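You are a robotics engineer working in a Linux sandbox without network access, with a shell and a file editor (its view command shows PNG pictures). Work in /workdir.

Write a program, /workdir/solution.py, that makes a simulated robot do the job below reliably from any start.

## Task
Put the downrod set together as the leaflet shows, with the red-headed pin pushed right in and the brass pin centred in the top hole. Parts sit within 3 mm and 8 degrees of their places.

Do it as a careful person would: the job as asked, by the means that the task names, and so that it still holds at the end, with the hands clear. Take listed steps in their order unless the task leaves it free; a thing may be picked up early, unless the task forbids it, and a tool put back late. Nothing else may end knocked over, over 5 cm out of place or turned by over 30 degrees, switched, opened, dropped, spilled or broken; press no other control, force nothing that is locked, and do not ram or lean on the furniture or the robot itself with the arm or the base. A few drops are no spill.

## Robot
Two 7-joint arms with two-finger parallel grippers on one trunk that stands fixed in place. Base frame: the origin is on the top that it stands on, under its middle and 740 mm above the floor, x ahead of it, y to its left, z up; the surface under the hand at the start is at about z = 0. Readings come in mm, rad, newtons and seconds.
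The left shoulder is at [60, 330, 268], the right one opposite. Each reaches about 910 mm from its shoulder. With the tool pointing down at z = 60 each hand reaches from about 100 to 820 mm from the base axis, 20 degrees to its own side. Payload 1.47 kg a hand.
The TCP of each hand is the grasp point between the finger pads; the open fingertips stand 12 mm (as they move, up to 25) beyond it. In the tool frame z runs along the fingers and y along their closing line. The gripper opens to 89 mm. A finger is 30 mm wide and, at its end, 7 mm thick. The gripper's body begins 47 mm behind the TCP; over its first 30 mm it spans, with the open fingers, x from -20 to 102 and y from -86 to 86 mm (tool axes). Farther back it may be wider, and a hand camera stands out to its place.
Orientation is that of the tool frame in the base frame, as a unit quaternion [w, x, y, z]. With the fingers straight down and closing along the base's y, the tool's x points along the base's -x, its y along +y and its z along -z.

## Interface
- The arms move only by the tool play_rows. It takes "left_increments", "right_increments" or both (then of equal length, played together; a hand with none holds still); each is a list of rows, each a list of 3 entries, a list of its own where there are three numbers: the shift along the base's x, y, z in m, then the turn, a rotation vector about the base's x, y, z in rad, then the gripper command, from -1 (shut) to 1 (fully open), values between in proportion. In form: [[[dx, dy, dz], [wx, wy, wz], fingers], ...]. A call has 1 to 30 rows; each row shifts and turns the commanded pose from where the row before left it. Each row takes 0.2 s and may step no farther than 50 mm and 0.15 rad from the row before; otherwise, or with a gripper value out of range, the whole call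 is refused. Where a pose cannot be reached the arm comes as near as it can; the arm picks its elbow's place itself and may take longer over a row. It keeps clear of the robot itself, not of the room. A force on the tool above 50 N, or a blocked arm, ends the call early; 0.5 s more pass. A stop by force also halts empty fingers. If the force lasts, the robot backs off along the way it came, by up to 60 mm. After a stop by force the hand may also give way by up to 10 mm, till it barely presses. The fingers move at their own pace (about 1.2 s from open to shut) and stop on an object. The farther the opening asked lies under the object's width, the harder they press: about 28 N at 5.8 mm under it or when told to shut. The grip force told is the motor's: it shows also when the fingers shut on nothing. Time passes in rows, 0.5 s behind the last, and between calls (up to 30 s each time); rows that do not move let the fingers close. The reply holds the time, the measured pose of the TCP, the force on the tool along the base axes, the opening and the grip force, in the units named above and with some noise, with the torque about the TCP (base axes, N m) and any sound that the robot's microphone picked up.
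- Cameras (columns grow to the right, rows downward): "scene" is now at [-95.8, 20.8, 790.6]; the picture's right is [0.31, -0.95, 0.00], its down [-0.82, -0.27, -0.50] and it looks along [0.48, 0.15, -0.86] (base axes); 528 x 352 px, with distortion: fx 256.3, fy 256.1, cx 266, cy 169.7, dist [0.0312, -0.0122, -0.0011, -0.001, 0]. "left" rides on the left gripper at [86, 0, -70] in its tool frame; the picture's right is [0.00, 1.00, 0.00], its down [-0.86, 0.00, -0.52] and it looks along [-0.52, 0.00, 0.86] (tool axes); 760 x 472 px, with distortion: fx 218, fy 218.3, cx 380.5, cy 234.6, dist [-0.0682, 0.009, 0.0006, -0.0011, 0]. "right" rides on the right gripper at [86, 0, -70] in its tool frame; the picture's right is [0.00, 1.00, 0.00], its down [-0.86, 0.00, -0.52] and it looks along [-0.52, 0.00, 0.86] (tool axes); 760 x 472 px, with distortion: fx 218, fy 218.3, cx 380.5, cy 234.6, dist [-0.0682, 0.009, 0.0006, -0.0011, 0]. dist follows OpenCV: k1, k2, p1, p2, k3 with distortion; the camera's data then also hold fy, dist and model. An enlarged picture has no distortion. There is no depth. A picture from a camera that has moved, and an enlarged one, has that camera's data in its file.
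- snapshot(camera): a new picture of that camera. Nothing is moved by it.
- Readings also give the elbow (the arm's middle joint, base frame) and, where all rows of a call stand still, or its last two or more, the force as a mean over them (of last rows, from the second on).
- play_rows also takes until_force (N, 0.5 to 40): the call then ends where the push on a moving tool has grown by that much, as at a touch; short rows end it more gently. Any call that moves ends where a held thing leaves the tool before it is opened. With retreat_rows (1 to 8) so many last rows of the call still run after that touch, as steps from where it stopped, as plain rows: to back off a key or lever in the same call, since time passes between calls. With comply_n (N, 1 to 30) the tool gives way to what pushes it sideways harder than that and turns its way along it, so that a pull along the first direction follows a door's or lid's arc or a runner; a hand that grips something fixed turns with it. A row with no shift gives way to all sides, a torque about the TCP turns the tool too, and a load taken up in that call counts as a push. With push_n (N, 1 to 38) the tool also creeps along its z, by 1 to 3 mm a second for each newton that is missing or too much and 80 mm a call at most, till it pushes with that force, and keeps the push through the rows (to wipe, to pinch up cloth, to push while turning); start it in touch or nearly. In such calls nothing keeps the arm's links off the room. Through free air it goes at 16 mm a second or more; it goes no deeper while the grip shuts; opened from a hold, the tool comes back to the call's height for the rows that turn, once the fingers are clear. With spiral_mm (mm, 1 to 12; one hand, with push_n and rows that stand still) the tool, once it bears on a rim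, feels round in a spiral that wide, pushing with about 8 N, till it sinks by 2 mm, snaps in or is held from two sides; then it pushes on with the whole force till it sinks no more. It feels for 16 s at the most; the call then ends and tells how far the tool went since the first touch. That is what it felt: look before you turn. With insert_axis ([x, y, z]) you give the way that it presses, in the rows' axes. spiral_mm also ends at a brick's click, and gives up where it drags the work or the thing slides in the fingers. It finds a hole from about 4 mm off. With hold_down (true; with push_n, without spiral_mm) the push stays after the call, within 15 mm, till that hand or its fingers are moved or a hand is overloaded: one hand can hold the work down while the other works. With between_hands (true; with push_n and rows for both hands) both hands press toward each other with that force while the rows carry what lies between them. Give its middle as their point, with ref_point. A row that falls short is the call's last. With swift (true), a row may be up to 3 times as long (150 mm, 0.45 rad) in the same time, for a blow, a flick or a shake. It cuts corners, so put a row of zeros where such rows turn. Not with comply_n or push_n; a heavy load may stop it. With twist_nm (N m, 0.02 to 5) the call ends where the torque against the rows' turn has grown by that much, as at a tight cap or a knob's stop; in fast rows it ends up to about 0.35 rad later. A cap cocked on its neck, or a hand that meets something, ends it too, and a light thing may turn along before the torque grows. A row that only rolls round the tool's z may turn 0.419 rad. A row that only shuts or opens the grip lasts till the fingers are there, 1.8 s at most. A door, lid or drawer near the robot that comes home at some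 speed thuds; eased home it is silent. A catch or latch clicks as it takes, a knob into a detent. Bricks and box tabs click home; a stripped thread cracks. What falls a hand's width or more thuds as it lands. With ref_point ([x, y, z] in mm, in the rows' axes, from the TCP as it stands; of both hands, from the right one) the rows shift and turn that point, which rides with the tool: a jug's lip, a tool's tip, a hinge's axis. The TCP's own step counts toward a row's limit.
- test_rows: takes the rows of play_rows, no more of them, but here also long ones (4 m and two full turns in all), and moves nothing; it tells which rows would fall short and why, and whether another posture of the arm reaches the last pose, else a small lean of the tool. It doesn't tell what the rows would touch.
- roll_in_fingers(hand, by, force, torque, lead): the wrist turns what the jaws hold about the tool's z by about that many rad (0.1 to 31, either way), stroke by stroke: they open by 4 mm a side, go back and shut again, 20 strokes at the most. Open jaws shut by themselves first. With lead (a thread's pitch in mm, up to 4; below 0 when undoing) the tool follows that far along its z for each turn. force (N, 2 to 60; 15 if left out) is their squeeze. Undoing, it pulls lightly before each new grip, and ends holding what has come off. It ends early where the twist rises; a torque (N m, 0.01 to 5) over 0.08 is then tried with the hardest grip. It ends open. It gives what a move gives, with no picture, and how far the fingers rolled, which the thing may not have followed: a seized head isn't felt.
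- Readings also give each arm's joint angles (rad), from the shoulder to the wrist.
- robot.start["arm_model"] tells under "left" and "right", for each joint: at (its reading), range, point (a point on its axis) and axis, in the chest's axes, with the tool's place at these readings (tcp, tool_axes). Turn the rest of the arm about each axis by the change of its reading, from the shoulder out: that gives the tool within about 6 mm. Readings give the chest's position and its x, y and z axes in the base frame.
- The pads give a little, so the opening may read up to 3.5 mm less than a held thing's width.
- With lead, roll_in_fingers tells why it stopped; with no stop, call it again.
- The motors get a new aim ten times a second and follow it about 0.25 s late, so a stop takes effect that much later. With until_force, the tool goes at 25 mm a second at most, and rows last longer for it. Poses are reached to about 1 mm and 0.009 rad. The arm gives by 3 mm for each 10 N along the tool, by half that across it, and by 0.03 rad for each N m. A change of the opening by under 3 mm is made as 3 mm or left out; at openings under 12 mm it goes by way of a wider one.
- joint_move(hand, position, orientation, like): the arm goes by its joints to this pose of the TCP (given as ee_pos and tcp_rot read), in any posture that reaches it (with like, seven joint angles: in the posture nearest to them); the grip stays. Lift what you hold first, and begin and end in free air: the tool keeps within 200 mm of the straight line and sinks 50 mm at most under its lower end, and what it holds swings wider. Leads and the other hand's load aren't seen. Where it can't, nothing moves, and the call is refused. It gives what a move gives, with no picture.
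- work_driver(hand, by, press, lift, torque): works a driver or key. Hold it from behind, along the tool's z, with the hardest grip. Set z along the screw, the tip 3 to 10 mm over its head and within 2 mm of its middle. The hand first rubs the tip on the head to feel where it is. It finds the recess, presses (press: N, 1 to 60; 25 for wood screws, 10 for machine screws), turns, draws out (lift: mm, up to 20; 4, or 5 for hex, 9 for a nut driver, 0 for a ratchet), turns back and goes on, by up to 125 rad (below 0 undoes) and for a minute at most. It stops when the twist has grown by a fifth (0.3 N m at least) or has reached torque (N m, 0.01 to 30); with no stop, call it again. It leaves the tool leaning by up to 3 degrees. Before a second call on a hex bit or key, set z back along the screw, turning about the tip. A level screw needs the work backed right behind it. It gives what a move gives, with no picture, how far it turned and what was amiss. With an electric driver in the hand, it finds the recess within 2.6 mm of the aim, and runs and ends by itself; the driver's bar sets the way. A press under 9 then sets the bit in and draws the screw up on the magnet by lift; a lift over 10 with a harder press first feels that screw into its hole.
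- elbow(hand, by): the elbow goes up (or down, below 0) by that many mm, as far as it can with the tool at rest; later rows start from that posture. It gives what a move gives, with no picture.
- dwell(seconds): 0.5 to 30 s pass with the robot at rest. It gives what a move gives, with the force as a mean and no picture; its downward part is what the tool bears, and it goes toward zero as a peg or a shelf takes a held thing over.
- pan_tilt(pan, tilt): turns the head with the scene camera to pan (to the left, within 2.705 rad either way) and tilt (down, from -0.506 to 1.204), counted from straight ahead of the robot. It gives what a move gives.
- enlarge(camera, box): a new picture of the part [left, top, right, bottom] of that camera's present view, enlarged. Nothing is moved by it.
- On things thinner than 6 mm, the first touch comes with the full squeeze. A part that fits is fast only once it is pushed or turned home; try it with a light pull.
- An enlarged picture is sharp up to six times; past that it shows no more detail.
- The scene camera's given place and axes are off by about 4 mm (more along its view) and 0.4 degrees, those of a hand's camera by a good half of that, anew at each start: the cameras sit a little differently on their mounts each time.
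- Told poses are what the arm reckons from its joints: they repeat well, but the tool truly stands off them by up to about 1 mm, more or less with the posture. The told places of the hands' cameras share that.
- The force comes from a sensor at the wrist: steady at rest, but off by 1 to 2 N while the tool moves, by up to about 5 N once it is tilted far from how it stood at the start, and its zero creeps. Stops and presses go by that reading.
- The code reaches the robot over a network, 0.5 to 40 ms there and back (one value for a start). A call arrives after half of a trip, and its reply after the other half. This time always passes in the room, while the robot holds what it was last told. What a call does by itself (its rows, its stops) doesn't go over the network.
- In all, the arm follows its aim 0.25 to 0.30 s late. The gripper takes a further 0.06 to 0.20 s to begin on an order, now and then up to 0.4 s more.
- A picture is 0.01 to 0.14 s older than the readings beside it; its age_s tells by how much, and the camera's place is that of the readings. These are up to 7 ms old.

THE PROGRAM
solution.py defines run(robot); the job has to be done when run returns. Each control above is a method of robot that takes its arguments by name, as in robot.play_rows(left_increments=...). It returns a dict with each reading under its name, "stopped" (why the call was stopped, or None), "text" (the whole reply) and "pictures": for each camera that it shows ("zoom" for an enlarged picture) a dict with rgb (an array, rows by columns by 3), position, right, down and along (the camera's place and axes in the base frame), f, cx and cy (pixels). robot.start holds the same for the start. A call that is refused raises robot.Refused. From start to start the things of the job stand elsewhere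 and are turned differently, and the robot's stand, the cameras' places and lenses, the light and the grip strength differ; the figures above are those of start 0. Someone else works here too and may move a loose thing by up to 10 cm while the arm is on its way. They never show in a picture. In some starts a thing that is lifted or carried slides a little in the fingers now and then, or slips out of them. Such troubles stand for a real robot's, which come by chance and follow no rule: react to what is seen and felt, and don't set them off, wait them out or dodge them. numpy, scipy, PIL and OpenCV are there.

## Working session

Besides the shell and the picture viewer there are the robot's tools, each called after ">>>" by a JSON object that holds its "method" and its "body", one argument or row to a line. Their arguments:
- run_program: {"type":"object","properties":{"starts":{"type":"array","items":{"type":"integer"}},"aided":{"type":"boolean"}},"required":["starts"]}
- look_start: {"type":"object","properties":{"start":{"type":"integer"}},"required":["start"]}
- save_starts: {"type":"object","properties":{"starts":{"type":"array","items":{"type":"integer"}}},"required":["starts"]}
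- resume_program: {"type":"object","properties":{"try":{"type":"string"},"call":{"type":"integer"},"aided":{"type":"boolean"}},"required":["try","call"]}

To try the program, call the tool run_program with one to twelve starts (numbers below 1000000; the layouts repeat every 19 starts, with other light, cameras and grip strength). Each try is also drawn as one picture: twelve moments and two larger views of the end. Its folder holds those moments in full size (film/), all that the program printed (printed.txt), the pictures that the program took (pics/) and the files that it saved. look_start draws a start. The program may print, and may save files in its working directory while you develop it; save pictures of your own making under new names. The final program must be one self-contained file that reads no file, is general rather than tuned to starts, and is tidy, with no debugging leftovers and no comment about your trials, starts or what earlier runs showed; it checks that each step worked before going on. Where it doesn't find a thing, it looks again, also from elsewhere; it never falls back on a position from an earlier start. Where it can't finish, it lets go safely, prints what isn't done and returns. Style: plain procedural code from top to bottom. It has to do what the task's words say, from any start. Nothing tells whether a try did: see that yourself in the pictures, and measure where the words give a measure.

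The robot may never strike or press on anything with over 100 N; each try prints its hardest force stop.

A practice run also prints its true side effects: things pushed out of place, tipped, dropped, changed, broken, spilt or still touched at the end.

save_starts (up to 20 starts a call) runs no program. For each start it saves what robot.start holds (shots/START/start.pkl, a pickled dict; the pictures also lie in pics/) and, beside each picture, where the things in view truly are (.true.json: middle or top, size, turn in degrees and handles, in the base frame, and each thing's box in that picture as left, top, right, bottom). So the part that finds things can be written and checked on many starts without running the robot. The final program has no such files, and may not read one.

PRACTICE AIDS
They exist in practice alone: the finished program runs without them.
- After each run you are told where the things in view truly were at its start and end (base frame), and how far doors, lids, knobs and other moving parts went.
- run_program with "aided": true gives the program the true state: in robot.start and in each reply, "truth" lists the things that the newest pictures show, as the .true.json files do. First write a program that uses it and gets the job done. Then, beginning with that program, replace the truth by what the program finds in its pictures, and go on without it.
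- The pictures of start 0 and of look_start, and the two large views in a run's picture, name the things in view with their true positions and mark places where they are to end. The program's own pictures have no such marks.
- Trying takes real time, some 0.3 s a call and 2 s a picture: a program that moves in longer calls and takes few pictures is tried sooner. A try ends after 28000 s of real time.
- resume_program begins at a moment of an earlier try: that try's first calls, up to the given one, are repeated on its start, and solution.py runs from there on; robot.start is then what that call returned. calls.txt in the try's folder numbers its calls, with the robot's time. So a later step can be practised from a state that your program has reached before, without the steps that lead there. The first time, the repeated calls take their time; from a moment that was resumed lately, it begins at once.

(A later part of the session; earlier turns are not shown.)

View /workdir/pics/edge.png

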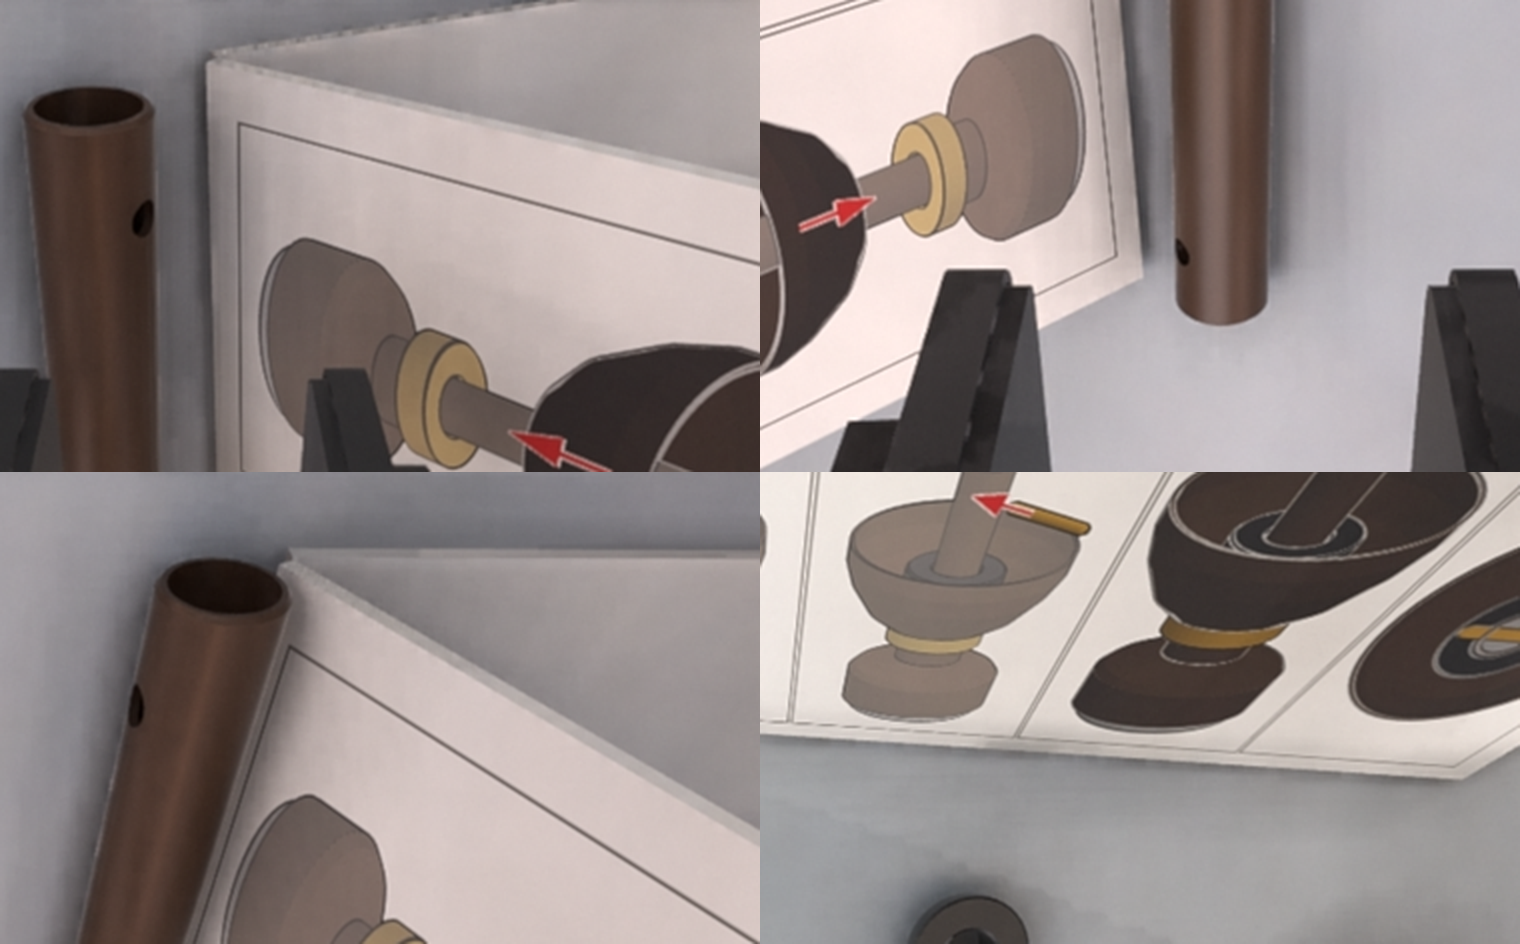

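```bash
cd /workdir && ls && wc -l src/*.py && cat src/a_head.py && cat src/b_parts.py
```

```text
__pycache__
dev
keep
pics
runs
shots
solution.py
src
src_bak_025
src_bak_029
src_bak_031
src_bak_034
src_bak_037
src_bak_040
src_bak_049
src_bak_052
src_bak_068
src_bak_070
src_bak_078
src_flip
src_v1
start0
    94 src/a_head.py
   144 src/b_parts.py
   400 src/c_vision.py
   485 src/d_robot.py
   559 src/e_handling.py
   455 src/f_steps.py
  2137 total
"""Puts the downrod set together: coupling, rod, red-headed pin, cover, ring, cup, ball, brass pin.

Lengths are in mm and angles in rad. A pose is a pair (origin, axes) in the base frame. Every part
is a solid of revolution about its z; it is measured by fitting its outline to a hand's picture.
"""
import functools
import itertools

import cv2
import numpy as np
from scipy.optimize import least_squares
from scipy.spatial.transform import Rotation

UP = np.array([0.0, 0.0, 1.0])
LEVEL = np.eye(3)


class Setback(Exception):
    """A step did not work out; the text says what was seen or felt."""


# ---------------------------------------------------------------- geometry

def turn(vector):
    return Rotation.from_rotvec(vector).as_matrix()


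def turn_between(old, new):
    return Rotation.from_matrix(new @ old.T).as_rotvec()


def unit(v):
    return v / np.maximum(np.linalg.norm(v, axis=-1, keepdims=True), 1e-9)


def wrap(angle):
    return (angle + np.pi) % (2 * np.pi) - np.pi


def heading(angle):
    return np.stack([np.cos(angle), np.sin(angle), 0.0 * angle], -1)


def bearing(v):
    return np.arctan2(v[1], v[0])


def flat(point):
    return np.array([point[0], point[1], 0.0])


def apart(a, b):
    return np.hypot(a[0] - b[0], a[1] - b[1])


def align(old, new):
    """The smallest turn that takes one direction to the other."""
    axis = np.cross(old, new)
    return turn(unit(axis) * np.arctan2(np.linalg.norm(axis), old @ new))


def axes_along(direction):
    """Axes with z along the direction and y level."""
    z = unit(direction)
    y = unit(np.cross(UP, z))
    return np.column_stack([np.cross(y, z), y, z])


def compose(outer, inner):
    return outer[0] + outer[1] @ inner[0], outer[1] @ inner[1]


def relative(frame, pose):
    return frame[1].T @ (pose[0] - frame[0]), frame[1].T @ pose[1]


def shifted(pose, by):
    return pose[0] + by, pose[1]


def unlike(a, b):
    """How far two poses are from each other, a turn counting as it moves a point 60 mm out."""
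    return np.linalg.norm(a[0] - b[0]) + 60 * np.linalg.norm(turn_between(a[1], b[1]))


def circle(radius, z, count):
    return radius * heading(np.arange(count) * 2 * np.pi / count) + z * UP


def block(*spans, gap):
    """A grid of points that fills the box with these (low, high) spans."""
    lines = [np.linspace(a, b, int(np.ceil(abs(b - a) / gap)) + 1) for a, b in spans]
    return np.stack(np.meshgrid(*lines, indexing="ij"), -1).reshape(-1, len(spans))


# ---------------------------------------------------------------- the things of the job

def solid(profile, holes=()):
    """A solid of revolution from its (radius, z) profile; holes are the rims of its drillings.

    field tells the distance from it on a 0.2 mm grid of its section; skin is points all over it."""
    profile = np.array(profile, float)
    radius, height = profile.max(0)
    section = np.zeros((int(height * 5) + 300, int(radius * 5) + 150), np.uint8)
    cv2.fillPoly(section, [np.round((profile * 5 + [0, 150]) * 16).astype(np.int32)], 1, shift=4)
    outside, inside = [cv2.distanceTransform(image, cv2.DIST_L2, 5) for image in (1 - section, section)]
    rims = np.vstack([np.linspace(a, b, int(np.linalg.norm(b - a) / 12) + 1, endpoint=False)
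                      for a, b in zip(profile, np.roll(profile, -1, 0))])
    return dict(profile=profile, radius=radius, height=height, holes=list(holes), field=(outside - inside) / 5,
                skin=np.vstack([circle(r, z, 8 + 4 * int(r / 12)) for r, z in rims]))


def gap_to(shape, points):
    """How far points in the solid's own frame are from it, true up to 30 mm; below 0 inside it."""
    rows, columns = shape["field"].shape
    r = np.minimum(np.round(np.hypot(points[..., 0], points[..., 1]) * 5).astype(int), columns - 1)
    return shape["field"][np.clip(np.round(points[..., 2] * 5 + 150).astype(int), 0, rows - 1), r]


def skin_of(name, pose):
    return pose[0] + SHAPES[name]["skin"] @ pose[1].T


def middle_of(name, pose):
    return pose[0] + pose[1][:, 2] * SHAPES[name]["height"] / 2


def upright(pose):
    return pose[1][2, 2] > 0.98


def reversed_pose(name, pose):
    """The pose of the part in the same place with its ends swapped."""
    return pose[0] + SHAPES[name]["height"] * pose[1][:, 2], pose[1] @ turn([np.pi, 0, 0])


def cross_hole(wall, z, radius):
    y, dz, _ = circle(radius, 0, 20).T
    return [np.column_stack([side * np.sqrt(wall ** 2 - y ** 2), y, z + dz]) for side in (1, -1)]


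SOCKET_FLOOR, SOCKET_RADIUS, SOCKET_HOLE, SOCKET_TOP = 5.0, 16.0, 22.0, 36.0
ROD_RADIUS, ROD_HOLE, ROD_LENGTH = 10.5, 128.0, 145.0
RED_SHAFT, RED_SLOPE = 36.0, 0.11

SHAPES = dict(
    coupling=solid([(10.8, 0), (36, 0), (36, 4.5), (18, 4.5), (16, 6.5), (16, 36), (11.8, 36), (10.8, 34.2)],
                   cross_hole(SOCKET_RADIUS, SOCKET_HOLE, 3.25)
                   + [circle(2.7, 4.5, 14) + 27 * heading(np.radians(a)) for a in (45, 135, 225, 315)]),
    rod=solid([(8.6, 0), (9.7, 0), (10.5, 0.8), (10.5, 144.2), (9.7, 145), (8.6, 145)],
              cross_hole(ROD_RADIUS, 17, 3.2) + cross_hole(ROD_RADIUS, ROD_HOLE, 3.2)),
    red=solid([(0, 0), (1.2, 0), (3, 2.8), (3, 36), (6.5, 36), (6.5, 49), (5.7, 50), (0, 50)]),
    cover=solid([(38, 0), (40, 0), (40, 22), (37, 26), (28, 32), (16.7, 35), (16.7, 45.2), (15.9, 46),
                 (10.9, 46), (10.9, 32), (38, 22)]),
    ring=solid([(11.9, 0), (23.4, 0), (24, 0.6), (24, 10.4), (23.4, 11), (11.9, 11), (10.95, 9.9), (10.95, 1)]),
    cup=solid([(11.2, 0), (22, 0), (28, 4), (32, 8), (40, 18), (46.4, 29), (49.3, 39), (50, 46), (48.4, 46),
               (47.5, 39), (44.5, 29), (38.5, 18.5), (31, 9), (27, 5), (22, 2.5), (11.2, 1.6)]),
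    ball=solid([(12, 0), (15.5, 0), (19, 5), (21.2, 11), (22.5, 17), (23, 23), (23, 29), (22, 30), (12, 30),
                (11, 29), (11, 1)]),
    brass=solid([(0, 0), (1.2, 0), (3, 2.8), (3, 39.2), (1.2, 42), (0, 42)]),
)
PINS = ("red", "brass")
TITLES = dict(coupling="coupling", rod="rod", red="red-headed pin", cover="cover", ring="trim ring",
              cup="ceiling cup", ball="hanger ball", brass="brass pin")

# How high each part's lower face lies on the finished set.
SEATS = dict(cover=6.0, ring=52.4, cup=63.4, ball=66.0)

# A pin's hole: its height, the radius of its wall and how far past its middle the pin's tip belongs.
# The pin, in about this hold, starts lead before the wall and aim over the hole, with the hand at one of these rolls.
PIN_HOLES = dict(
    red=dict(height=SOCKET_HOLE, wall=SOCKET_RADIUS, home=RED_SHAFT - SOCKET_RADIUS, lead=20, aim=-1.0,
             hold=(np.array([54, 0, 20.5]), turn([0, -np.pi / 2, 0])), rolls=(0.6, -0.6, 0.8, -0.8)),
    brass=dict(height=SOCKET_FLOOR + ROD_HOLE, wall=ROD_RADIUS, home=SHAPES["brass"]["height"] / 2, lead=45, aim=0.4,
               hold=(np.array([49, 0, 22.5]), turn([0, -np.pi / 2, 0])), rolls=(0.0, 0.3, -0.3)),
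)

# For a lying pin: how far along it the middle of its coloured part is, and its radius there.
PIN_BELLIES = dict(red=(43, 6.5), brass=(21, 3.0))

# For a standing part: its width between the pads and the height of the fingertips on it.
GRIPS = dict(coupling=(32, 16), rod=(21, 112), cover=(33.3, 36), ring=(48, 1.5), cup=(5.5, 36), ball=(45.6, 18))
CUP_WALL, CUP_WEIGHT = 46.5, 0.75

# For a part that has fallen over: its width where it is widest, and how far along its z that is.
WAISTS = dict(coupling=(72, 2.5), rod=(21, 110), cover=(80, 11), ring=(48, 5.5), ball=(45.6, 24))

# The pin rest, a plate with five posts: x, y, half length, half width and height of each.
REST_BLOCKS = [(0, 0, 45, 32, 3.5), (-28, 22, 7, 2, 17), (-28, -2, 7, 2, 17), (-28, -17, 3, 4.5, 9.5),
               (28, 16, 7, 2, 17), (28, -16, 7, 2, 17)]


def wire_frame(blocks):
    """A thing known by the edges of its upright blocks, all but the first standing on the first."""
    lines, floor = [], blocks[0][4]
    for x, y, length, width, height in blocks:
        corners = [np.array([x + i * length, y + j * width, floor]) for i, j in ((1, 1), (1, -1), (-1, -1), (-1, 1))]
        lines += zip(corners, np.roll(corners, 1, 0))
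        lines += [(corner, flat(corner) + height * UP) for corner in corners if height > floor]
    points = [np.linspace(a, b, int(np.linalg.norm(b - a) / 2) + 2)[1:-1] for a, b in lines]
    tangents = [np.tile(unit(b - a), (len(line), 1)) for (a, b), line in zip(lines, points)]
    return dict(wires=(np.vstack(points), np.vstack(tangents)))


SHAPES["rest"] = wire_frame(REST_BLOCKS)

# What tells a standing part from above: level circles (radius, z) that are rims, and those of its colour.
SIGNS = dict(
    coupling=dict(rims=[(36, 4), (16, 36), (11, 36)], colour="pale", faces=[(22, 4), (32, 4)]),
    rod=dict(rims=[(10.5, 145)], colour="dark", faces=[(7, 50), (7, 80), (7, 110), (7, 140)]),
    cover=dict(rims=[(40, 2), (40, 22), (16.7, 46), (11, 46)], colour="dark", faces=[(24, 33), (34, 24)]),
    ring=dict(rims=[(24, 11), (11, 11)], colour="gold", faces=[(17.5, 11)]),
    cup=dict(rims=[(50, 46), (11.2, 1)], colour="dark", faces=[(44, 46), (30, 30)]),
    ball=dict(rims=[(23, 30), (11, 30)], colour="dark", faces=[(17, 30)]),
)

USUAL_SCORE = dict(coupling=0.58, rod=0.75, red=0.58, cover=0.7, ring=0.8, cup=0.76, ball=0.82, brass=0.74)

# The leaflet is a sloping board; this is how dark its print is, coarsely.
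LEAFLET_WIDTH, LEAFLET_FACE, LEAFLET_DEPTH, LEAFLET_SLOPE = 420.0, 300.0, 193.0, np.radians(62)
LEAFLET_PRINT = (
    ".+++++++++.+++..............",
    ".....++....++....+..+++...+.",
    "....+++....+....++..+#+..++.",
    "........#....+.....+....#+..",
    "..+#....#....#.....#...+##..",
    ".+##++..#....#....###...#+..",
    ".+++++..#....#+...###..+##+.",
    "........++..++++..+++.+####.",
    "++..##+..+##+.+++..+..+++++.",
    "...+.....+++..+..+###+......",
    ".+###..+##..+##+.#####+####.",
    "..##+.+###+.####.+###+#####+",
    "..+#...+##...##+.+###++####.",
    "..##+..###..+##+.####+.+##..",
    "..+++..+++..+++++.+++....+++",
)
```

```bash
cd /workdir && cat src/c_vision.py
```

```text
# ---------------------------------------------------------------- outlines in pictures

def project(view, points):
    q = (points - view["eye"]) @ view["axes"]
    depth = np.maximum(q[..., 2], 1.0)
    x, y = q[..., 0] / depth, q[..., 1] / depth
    r2 = np.minimum(x * x + y * y, 4.0)
    scale = view["f"] * (1 + view["dist"][0] * r2 + view["dist"][1] * r2 * r2)
    return np.stack([x * scale + view["cx"], y * scale + view["cy"]], -1)


def on_plane(view, pixels, z):
    """Where the rays through these pixels of an enlarged picture meet the level z."""
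    ray = np.insert((pixels - [view["cx"], view["cy"]]) / view["f"], 2, 1.0, -1) @ view["axes"].T
    return view["eye"] + ray * (z - view["eye"][2]) / np.minimum(ray[..., 2:], -1e-3)


def in_picture(view, pixels, border=4):
    size = np.array(view["rgb"].shape[1::-1])
    return ((pixels >= border) & (pixels < size - border)).all(-1)


def sample(image, pixels):
    where = np.ascontiguousarray(pixels.reshape(-1, pixels.shape[-2], 2), np.float32)
    return cv2.remap(image, where, None, cv2.INTER_LINEAR).reshape(pixels.shape[:-1] + image.shape[2:])


def gradients(rgb, blur):
    image = cv2.GaussianBlur(np.sqrt(rgb.astype(np.float32) + 12), (0, 0), blur)
    gx, gy = cv2.Sobel(image, -1, 1, 0) * blur / 8, cv2.Sobel(image, -1, 0, 1) * blur / 8
    return np.dstack([(gx * gx).mean(2), (gx * gy).mean(2), (gy * gy).mean(2)])


def edge_across(gradient, nx, ny):
    across = gradient[..., 0] * nx * nx + 2 * gradient[..., 1] * nx * ny + gradient[..., 2] * ny * ny
    return np.sqrt(np.maximum(3 * across - 2 * (gradient[..., 0] + gradient[..., 2]), 0))


def edges(view, blur, pixels, normals):
    """How strong an edge with the given normal is at each pixel."""
    if blur not in view:
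        view[blur] = gradients(view["rgb"], blur)
    return edge_across(sample(view[blur], pixels), normals[..., 0], normals[..., 1])


def soft(strength):
    return strength / (strength + 0.15)


def behind(shape, points, eye, depth):
    """Which points (in the solid's own frame) the solid hides from the eye."""
    ray = points[:, None] + unit(eye - points)[:, None] * np.arange(0.6, depth, 0.6)[:, None]
    return (gap_to(shape, ray) < -0.5).any(1)


def screened(view, points, name):
    """Which points of the named thing are hidden by the fingers, their load or the parts already fitted."""
    hidden = np.zeros(len(points), bool)
    for screen, (origin, axes) in view["screens"].items():
        if screen != name:
            hidden |= behind(SHAPES[screen], (points - origin) @ axes, (view["eye"] - origin) @ axes, 150)
    tcp, axes = view["tool"]
    ray = (points - tcp) @ axes + ((view["eye"] - points) @ axes) * np.linspace(0, 0.95, 120)[:, None, None]
    back = fingertip(view["gap"]) + 1 - ray[..., 2]
    out = np.abs(ray[..., 1]) - view["gap"] / 2
    return hidden | ((np.abs(ray[..., 0]) < 17) & (back > 0) & (out > -0.6) & (out < 9 + 0.4 * back)).any(0)


def hole_rims(shape, eye):
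    """Points and tangents of the drillings that face the eye."""
    points = np.vstack(shape["holes"])
    tangents = np.vstack([unit(np.roll(rim, -1, 0) - np.roll(rim, 1, 0)) for rim in shape["holes"]])
    facing = (unit(points[:, :2]) * unit(eye[:2] - points[:, :2])).sum(1) > 0.4
    facing |= np.hypot(points[:, 0], points[:, 1]) > 20
    return points[facing], tangents[facing]


def outline(shape, eye):
    """Points and tangents of the rims and silhouettes seen from the eye, in the solid's own frame."""
    if "wires" in shape:
        return shape["wires"]
    corners = shape["profile"]
    sides = np.roll(corners, -1, 0) - corners
    normals = unit(sides[:, ::-1] * [1, -1])
    distance, azimuth = np.hypot(eye[0], eye[1]), bearing(eye)
    found = [hole_rims(shape, eye)] if shape["holes"] else []
    for (r, z), side, before, normal in zip(corners, sides, np.roll(normals, 1, 0), normals):
        if r > 0:
            t = np.linspace(0, 2 * np.pi, int(np.clip(4.2 * r, 24, 90)), endpoint=False)
            a, b = [n[0] * (distance * np.cos(t) - r) + n[1] * (eye[2] - z) > 0 for n in (before, normal)]
            t = azimuth + t[a | b if before @ normal < 0.8 else a != b]
            found.append((r * heading(t) + z * UP, heading(t + np.pi / 2)))
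        graze = normal[0] * r - normal[1] * (eye[2] - z)
        if normal[0] > 0 and abs(graze) < normal[0] * distance:
            count = int(np.ceil(np.linalg.norm(side) / 1.5))
            line = [r, z] + side * (np.arange(count)[:, None] + 0.5) / count
            for t in azimuth + np.array([1, -1]) * np.arccos(graze / (normal[0] * distance)):
                plane = np.array([heading(t), UP])
                found.append((line @ plane, np.tile(unit(side) @ plane, (count, 1))))
    points, tangents = [np.vstack(part) for part in zip(*found)]
    seen = ~behind(shape, points, eye, np.hypot(2 * shape["radius"], shape["height"]))
    return points[seen], tangents[seen]


def traced(name, view, pose, points, tangents):
    """The outline points that show in the picture, with their pixels and normals there."""
    placed, along = pose[0] + points @ pose[1].T, tangents @ pose[1].T
    pixels = project(view, placed)
    normals = unit(project(view, placed + 0.2 * along) - pixels)[:, ::-1] * [1, -1]
    end_on = np.abs((unit(placed - view["eye"]) * along).sum(1)) > 0.95
    shown = in_picture(view, pixels) & ~end_on & ~screened(view, placed, name)
    return points[shown], pixels[shown], normals[shown]


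def match(name, view, pose, reach):
    """Slides the outline by up to reach mm (or a pair: across, down) to its best place; pairs its points with edges."""
    points, pixels, normals = traced(name, view, pose, *outline(SHAPES[name], (view["eye"] - pose[0]) @ pose[1]))
    if len(points) < 12:
        return dict(points=points, normals=normals, target=pixels, weight=np.zeros(len(points)), score=0.0)
    span = np.maximum([2, 2], reach * view["f"] / np.linalg.norm(view["eye"] - pose[0] - pose[1] @ points.mean(0)))
    for blur in (4.0, 2.0, 1.0):
        if blur == 1 or span.max() >= 5 * blur:
            shifts = block(*zip(-span, span), gap=blur if blur > 1 else 0.7)
            scores = soft(edges(view, blur, pixels + shifts[:, None], normals)).mean(1)
            pixels, span = pixels + shifts[scores.argmax()], np.minimum(span, 2.5 * blur)
    steps = np.arange(-3, 3.01, 0.5)
    strength = edges(view, 1.0, pixels + steps[:, None, None] * normals, normals)
    peak = (strength[1:-1] >= strength[:-2]) & (strength[1:-1] > strength[2:])
    best = (peak * soft(strength[1:-1]) * np.exp(-steps[1:-1, None] ** 2 / 8)).argmax(0)
    low, top, high = [strength[best + k, np.arange(len(best))] for k in range(3)]
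    offset = steps[best + 1] + 0.25 * np.clip((high - low) / np.maximum(2 * top - low - high, 1e-6), -1, 1)
    return dict(points=points, normals=normals, target=pixels + offset[:, None] * normals,
                weight=soft(top) * peak[best, np.arange(len(best))], score=scores.max())


def misfit(pairs, view, pose):
    error = project(view, pose[0] + pairs["points"] @ pose[1].T) - pairs["target"]
    return (error * pairs["normals"]).sum(1) * pairs["weight"]


def fit(name, views, pose, spread, reach, frame=LEVEL, pivot=0.0):
    """The pose that best explains the pictures, and its score from 0 to 1.

    spread tells how far the pose may be off along and about the axes of frame; it turns about
    the point of its own z given by pivot."""
    spread = np.array(spread, float)
    x = np.zeros(np.count_nonzero(spread))

    def placed(x):
        change = np.zeros(6)
        change[spread > 0] = x * spread[spread > 0]
        axes = turn(frame @ change[3:]) @ pose[1]
        return pose[0] + frame @ change[:3] + (pose[1] - axes)[:, 2] * pivot, axes

    def errors(x):
        guess = placed(x)
        return np.hstack([0.5 * misfit(pairs, view, guess) for pairs, view in zip(found, views)] + [x])

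    for slide in (reach, reach / 2, np.minimum(reach / 4, 0.5), 0):
        found = [match(name, view, placed(x), slide) for view in views]
        x = least_squares(errors, x, loss="soft_l1", f_scale=0.5, max_nfev=10).x
    return placed(x), np.mean([pairs["score"] for pairs in found])


def hole_evidence(name, view, pose):
    """Positive if the picture shows drillings where the part in this pose would have them."""
    eye = (view["eye"] - pose[0]) @ pose[1]
    points, tangents = hole_rims(SHAPES[name], eye)
    seen = ~behind(SHAPES[name], points, eye, 60)
    _, pixels, normals = traced(name, view, pose, points[seen], tangents[seen])
    return (soft(edges(view, 1.0, pixels, normals)) - 0.3).sum() if len(pixels) else 0.0


def spun(name, views, pose):
    """The pose turned about its z so that its drillings lie on those seen in the last view.

    Between two ways a quarter turn apart, as the coupling's screw holes allow, all the views decide."""
    options = [(pose[0], pose[1] @ turn(UP * angle)) for angle in np.radians(np.arange(0, 180, 2))]
    best = max(options, key=lambda option: hole_evidence(name, views[-1], option))
    return best if name == "rod" else quartered(views, best)


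def quartered(views, pose):
    options = [pose, (pose[0], pose[1] @ turn(UP * np.pi / 2))]
    placed = [[fit("coupling", [view], option, [4, 4, 0, 0, 0, 0.02], 4)[0] for view in views] for option in options]
    scores = [sum(hole_evidence("coupling", view, seen) for view, seen in zip(views, poses)) for poses in placed]
    return options[np.argmax(scores)]


# ---------------------------------------------------------------- finding things on the table

MAP_CORNER, MAP_CELL = np.array([-20.0, -720.0]), 1.5


def leaflet_face(u, v):
    """Points of the leaflet's face, u to the left and v up from the middle of its lower edge."""
    return np.stack([v * np.cos(LEAFLET_SLOPE), u, v * np.sin(LEAFLET_SLOPE)], -1)


def find_leaflet(view):
    """The pose of the middle of the leaflet's lower edge (x into the board), and the likeness."""
    dark = np.array([[".+#".index(c) for c in row] for row in LEAFLET_PRINT], float)
    row, column = (np.indices(dark.shape).reshape(2, -1) + 0.5) / np.array(dark.shape)[:, None]
    face = leaflet_face(LEAFLET_WIDTH * (0.5 - column), LEAFLET_FACE * (1 - row))
    wanted = unit(dark.mean() - dark.ravel())
    grey = view["rgb"].mean(2).astype(np.float32)
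    middle, span = np.array([500.0, 0.0, 0.0]), np.array([300.0, 560.0, 1.2])
    for step, blur in ((16.0, 3.0), (4.0, 1.5)):
        image = cv2.GaussianBlur(grey, (0, 0), blur)
        places = middle[:2] + block((-span[0], span[0]), (-span[1], span[1]), gap=step)
        results = []
        for yaw in middle[2] + np.arange(-span[2], span[2] + 1e-6, step / 160):
            seen = sample(image, project(view, np.insert(places, 2, 0, 1)[:, None] + face @ turn(UP * yaw).T))
            seen -= seen.mean(1, keepdims=True)
            likeness = seen @ wanted / np.hypot(np.linalg.norm(seen, axis=1), 100)
            results.append((likeness.max(), *places[likeness.argmax()], yaw))
        score, *middle = max(results)
        span = np.array([24.0, 24.0, 0.15])
    return (flat(middle), turn(UP * middle[2])), score


def blot(mask, view, points, margin):
    """Clears from a picture's mask what the hull of these points covers."""
    hull = cv2.convexHull(np.clip(project(view, points), -2e4, 2e4).astype(np.int32))
    cv2.fillConvexPoly(mask, hull, 0)
    cv2.polylines(mask, [hull], True, 0, 2 * margin)


def open_table(view):
    """A mask of the picture without the leaflet, the robot's feet and what is far away."""
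    height, width = view["rgb"].shape[:2]
    ground = on_plane(view, np.dstack(np.meshgrid(np.arange(width), np.arange(height))), 0)
    mask = ((np.abs(ground[..., 0] - 305) < 415) & (np.abs(ground[..., 1]) < 720)).astype(np.uint8)
    origin, axes = world["leaflet"]
    mask[((ground - origin) @ axes)[..., 0] > LEAFLET_DEPTH] = 0
    corners = leaflet_face(*block((-LEAFLET_WIDTH / 2, LEAFLET_WIDTH / 2), (0, LEAFLET_FACE), gap=60).T)
    blot(mask, view, origin + np.vstack([corners, corners * [1, 1, 0]]) @ axes.T, 6)
    for foot in (*SHOULDER.values(), np.zeros(3)):
        blot(mask, view, foot + circle(62, 0, 16), 1)
    for name, pose in view["screens"].items():
        blot(mask, view, skin_of(name, pose), 2)
    for side in (1, -1):
        pad = block((-17, 17), (0, 16), (-20, fingertip(view["gap"]) + 1), gap=50) + [0, view["gap"] / 2, 0]
        blot(mask, view, view["tool"][0] + (pad * [1, side, 1]) @ view["tool"][1].T, 2)
    return mask


def colours(view, mask):
    """Masks of the colours of the parts, judged against the bare table."""
    rgb = cv2.GaussianBlur(view["rgb"].astype(np.float32), (0, 0), 0.8) + 4
    pale = (mask > 0) & (rgb.min(2) > 0.65 * rgb.max(2)) & (rgb.mean(2) > 0.6 * np.percentile(rgb, 70))
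    table = np.median(rgb[pale], 0) if pale.sum() > 500 else np.median(rgb, (0, 1))
    r, g, b = np.moveaxis(rgb / table, 2, 0)
    light = (r + g + b) / 3
    found = dict(red=(r > 1.6 * g) & (r > 1.6 * b) & (r > 0.5),
                 gold=(g > 1.35 * b) & (r > 1.55 * b) & (r < 1.55 * g) & (r > 0.4),
                 blue=(b > 1.5 * r) & (b > 1.2 * g), green=(g > 1.5 * r) & (g > 1.1 * b))
    plain = ~(found["red"] | found["gold"] | found["blue"])
    glossy_brown = (r > 1.12 * b) & (r > 1.07 * g)
    found.update(dark=plain & ((light < 0.7) & (g < 1.3 * r) | glossy_brown), pale=plain & (light > 0.6))
    return {name: (where & (mask > 0)).astype(np.uint8) for name, where in found.items()}


def circle_mean(layers, view, radius, z):
    """For each place on the map, the mean of the layers round a level circle over that place.

    The layers show the picture as cast on the table; each point takes the one for its direction."""
    grow = view["eye"][2] / (view["eye"][2] - z)
    offsets = np.round(circle(radius * grow / MAP_CELL, 0, 32)).astype(int)
    total = sum(np.roll(layers[k // 2 % len(layers)], -offset[:2], (0, 1)) for k, offset in enumerate(offsets))
    under = (view["eye"][1::-1] - MAP_CORNER[::-1]) / MAP_CELL
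    back = np.column_stack([grow * np.eye(2), (1 - grow) * under])
    return cv2.warpAffine(total / 32, back, total.shape[::-1], flags=cv2.INTER_LINEAR | cv2.WARP_INVERSE_MAP)


def find_standing(view, mask, tints, names):
    """Candidates (score, name, pose) for the parts that stand on the table."""
    cells = MAP_CORNER + MAP_CELL * np.moveaxis(np.indices((500, 960)), 0, -1)
    pixels = project(view, np.insert(cells, 2, 0, -1))
    gradient = gradients(sample(view["rgb"], pixels), 1.0)
    valid = cv2.erode(sample(mask, pixels), np.ones((5, 5), np.uint8))
    rims = [valid * soft(edge_across(gradient, np.sin(a), np.cos(a))).astype(np.float32)
            for a in (np.arange(8) + 0.25) * np.pi / 8]
    candidates = []
    for name in names:
        sign = SIGNS[name]
        tint = [sample(tints[sign["colour"]], pixels).astype(np.float32)]
        likeness = (np.mean([circle_mean(rims, view, *rim) for rim in sign["rims"]], 0)
                    * np.mean([circle_mean(tint, view, *face) for face in sign["faces"]], 0) ** 2)
        for _ in range(3):
            cell = np.unravel_index(likeness.argmax(), likeness.shape)
            if likeness[cell] < 0.1:
                break
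            pose, score = fit(name, [view], (flat(cells[cell]), LEVEL), [3, 3, 0, 0, 0, 0], 2)
            candidates.append((np.sqrt(score * likeness[cell]), name, pose))
            cv2.circle(likeness, (int(cell[1]), int(cell[0])), 20, 0, -1)
    return candidates


def blobs(view, mask, z):
    """The mask's patches as points on the level z, the largest first."""
    _, labels, stats, _ = cv2.connectedComponentsWithStats(cv2.dilate(mask, np.ones((3, 3), np.uint8)))
    order = [k for k in 1 + np.argsort(-stats[1:, cv2.CC_STAT_AREA]) if stats[k, cv2.CC_STAT_AREA] > 20]
    return [on_plane(view, np.argwhere((labels == k) & (mask > 0))[:, ::-1], z) for k in order[:6]]


def find_rod(view, tints):
    """Candidates (score, name, pose) for the rod from its blue holder, for pictures in which its top is unclear."""
    candidates = []
    for patch in blobs(view, tints["blue"], 15):
        pose, score = fit("rod", [view], (flat(patch.mean(0)), LEVEL), [5, 5, 0, 0, 0, 0], 12)
        pixels = project(view, pose[0] + np.arange(45, 120, 10)[:, None] * UP)
        dark = (in_picture(view, pixels) * sample(tints["dark"], pixels)).mean()
        candidates.append((0.8 * np.sqrt(score) * min(dark / 0.8, 1), "rod", pose))
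    return candidates


def lying(name, point, yaw):
    """The pose of a pin that lies with the middle of its coloured part at this point."""
    direction = unit(heading(yaw) + UP * (RED_SLOPE if name == "red" else 0))
    return point - direction * PIN_BELLIES[name][0], axes_along(direction)


def find_pin(view, tint, name):
    """Candidates (score, name, pose) for a pin, from the patches of its colour."""
    candidates = []
    for patch in blobs(view, tint, PIN_BELLIES[name][1]):
        middle, size, angle = cv2.minAreaRect(patch[:, :2].astype(np.float32))
        if not (8 < max(size) < 32 if name == "red" else 15 < max(size) < 58 and min(size) < 18):
            continue
        point = np.array([*middle, patch[0, 2]])
        yaws = np.arange(0, 360, 10) if name == "red" else angle + 90 * (size[1] > size[0]) + np.arange(-8, 9, 4)
        poses = [lying(name, point, yaw) for yaw in np.radians(yaws)]
        pose = max(poses, key=lambda pose: match(name, view, pose, 3)["score"])
        pose, score = fit(name, [view], pose, [3, 3, 0, 0, 0, 0.1], 3, pivot=SHAPES[name]["height"] / 2)
        candidates.append((score, name, pose))
    return candidates


def find_rest(view, blue):
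    """The pose of the pin rest if all of it shows in the picture."""
    for patch in blobs(view, blue, REST_BLOCKS[0][4]):
        middle, size, angle = cv2.minAreaRect(patch[:, :2].astype(np.float32))
        if 82 < max(size) < 105 and 56 < min(size) < 78:
            yaw = np.radians(angle + 90 * (size[1] > size[0]))
            return max((fit("rest", [view], (flat(middle), turn(UP * (yaw + half))), [3, 3, 0, 0, 0, 0.05], 6)
                        for half in (0, np.pi)), key=lambda result: result[1])[0]
    return None


def coarse(view, point, grain):
    """The view with its picture made so small that a pixel covers grain mm at the point."""
    by = max(grain * view["f"] / np.linalg.norm(view["eye"] - point), 1)
    return dict({key: value for key, value in view.items() if isinstance(key, str)},
                rgb=cv2.resize(view["rgb"], None, fx=1 / by, fy=1 / by, interpolation=cv2.INTER_AREA),
                f=view["f"] / by, cx=(view["cx"] + 0.5) / by - 0.5, cy=(view["cy"] + 0.5) / by - 0.5)


def grounded(name, eye, point, axes):
    """The pose of a part that touches the table in this attitude, with its middle in line with the point."""
    middle = axes[:, 2] * SHAPES[name]["height"] / 2
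    z = middle[2] - (SHAPES[name]["skin"] @ axes[2]).min()
    return eye + (point - eye) * (eye[2] - z) / (eye[2] - point[2]) - middle, axes


def any_attitude(name, views, point, yaw, reach, hints=()):
    """The pose and score of a part that may lie any way round, seen in line with this point."""
    slopes = np.radians((-25, -12, 0, 12, 25) if name == "rod" else (-65, -40, -15, 15, 35, 60))
    yaws = yaw + np.radians((-6, 0, 6) if name == "rod" else np.arange(0, 360, 30))
    attitudes = [axes_along(heading(a) + np.tan(slope) * UP) for slope in slopes for a in yaws]
    eye, rough = views[-1]["eye"], coarse(views[-1], point, 0.8)
    poses = [grounded(name, eye, point, axes) for axes in attitudes + [LEVEL, turn([np.pi, 0, 0])]]
    poses = sorted(poses, key=lambda pose: -match(name, rough, pose, reach)["score"])[:6] + list(hints)
    spread = [10, 10, 6 * (len(views) > 1), 0.2, 0.2, 0.2]
    for grain, slide, keep in ((0.8, reach, 3), (0.35, 2, 1), (0, 1, 1)):
        small = [coarse(view, point, grain) for view in views]
        results = sorted((fit(name, small, pose, spread, slide, pivot=SHAPES[name]["height"] / 2) for pose in poses),
                         key=lambda result: -result[1])[:keep]
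        poses = [pose if spread[2] else grounded(name, eye, middle_of(name, pose), pose[1]) for pose, _ in results]
    pose, score = results[0]
    return reversed_pose(name, pose) if name in ("rod", "ring") and pose[1][2, 2] < 0 else pose, score


def find_fallen(view, mask, tint, name):
    """Candidates (score, name, pose) for a part in any attitude, from the edges that the mask leaves."""
    gradient = gradients(view["rgb"], 1.0)
    busy = mask * (gradient[..., 0] + gradient[..., 2] > 0.04).astype(np.uint8)
    across = max(2 * SHAPES[name]["radius"], SHAPES[name]["height"])
    candidates = []
    for patch in blobs(view, cv2.morphologyEx(busy, cv2.MORPH_CLOSE, np.ones((11, 11), np.uint8)), 15):
        middle, size, angle = cv2.minAreaRect(patch[:, :2].astype(np.float32))
        if 0.55 * across < max(size) < 1.7 * across and min(size) > 0.7 * SHAPES[name]["radius"]:
            yaw = np.radians(angle + 90 * (size[1] > size[0]))
            pose, score = any_attitude(name, [view], np.array([*middle, 15]), yaw, 0.2 * across)
            pixels = project(view, skin_of(name, pose))
            coloured = sample(cv2.dilate(tint * mask, np.ones((5, 5), np.uint8)), pixels).mean()
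            shown = (in_picture(view, pixels) * sample(mask, pixels)).mean()
            candidates.append((score * min(coloured / 0.7, 1) * min(shown / 0.85, 1) ** 2, name, pose))
    return candidates
```

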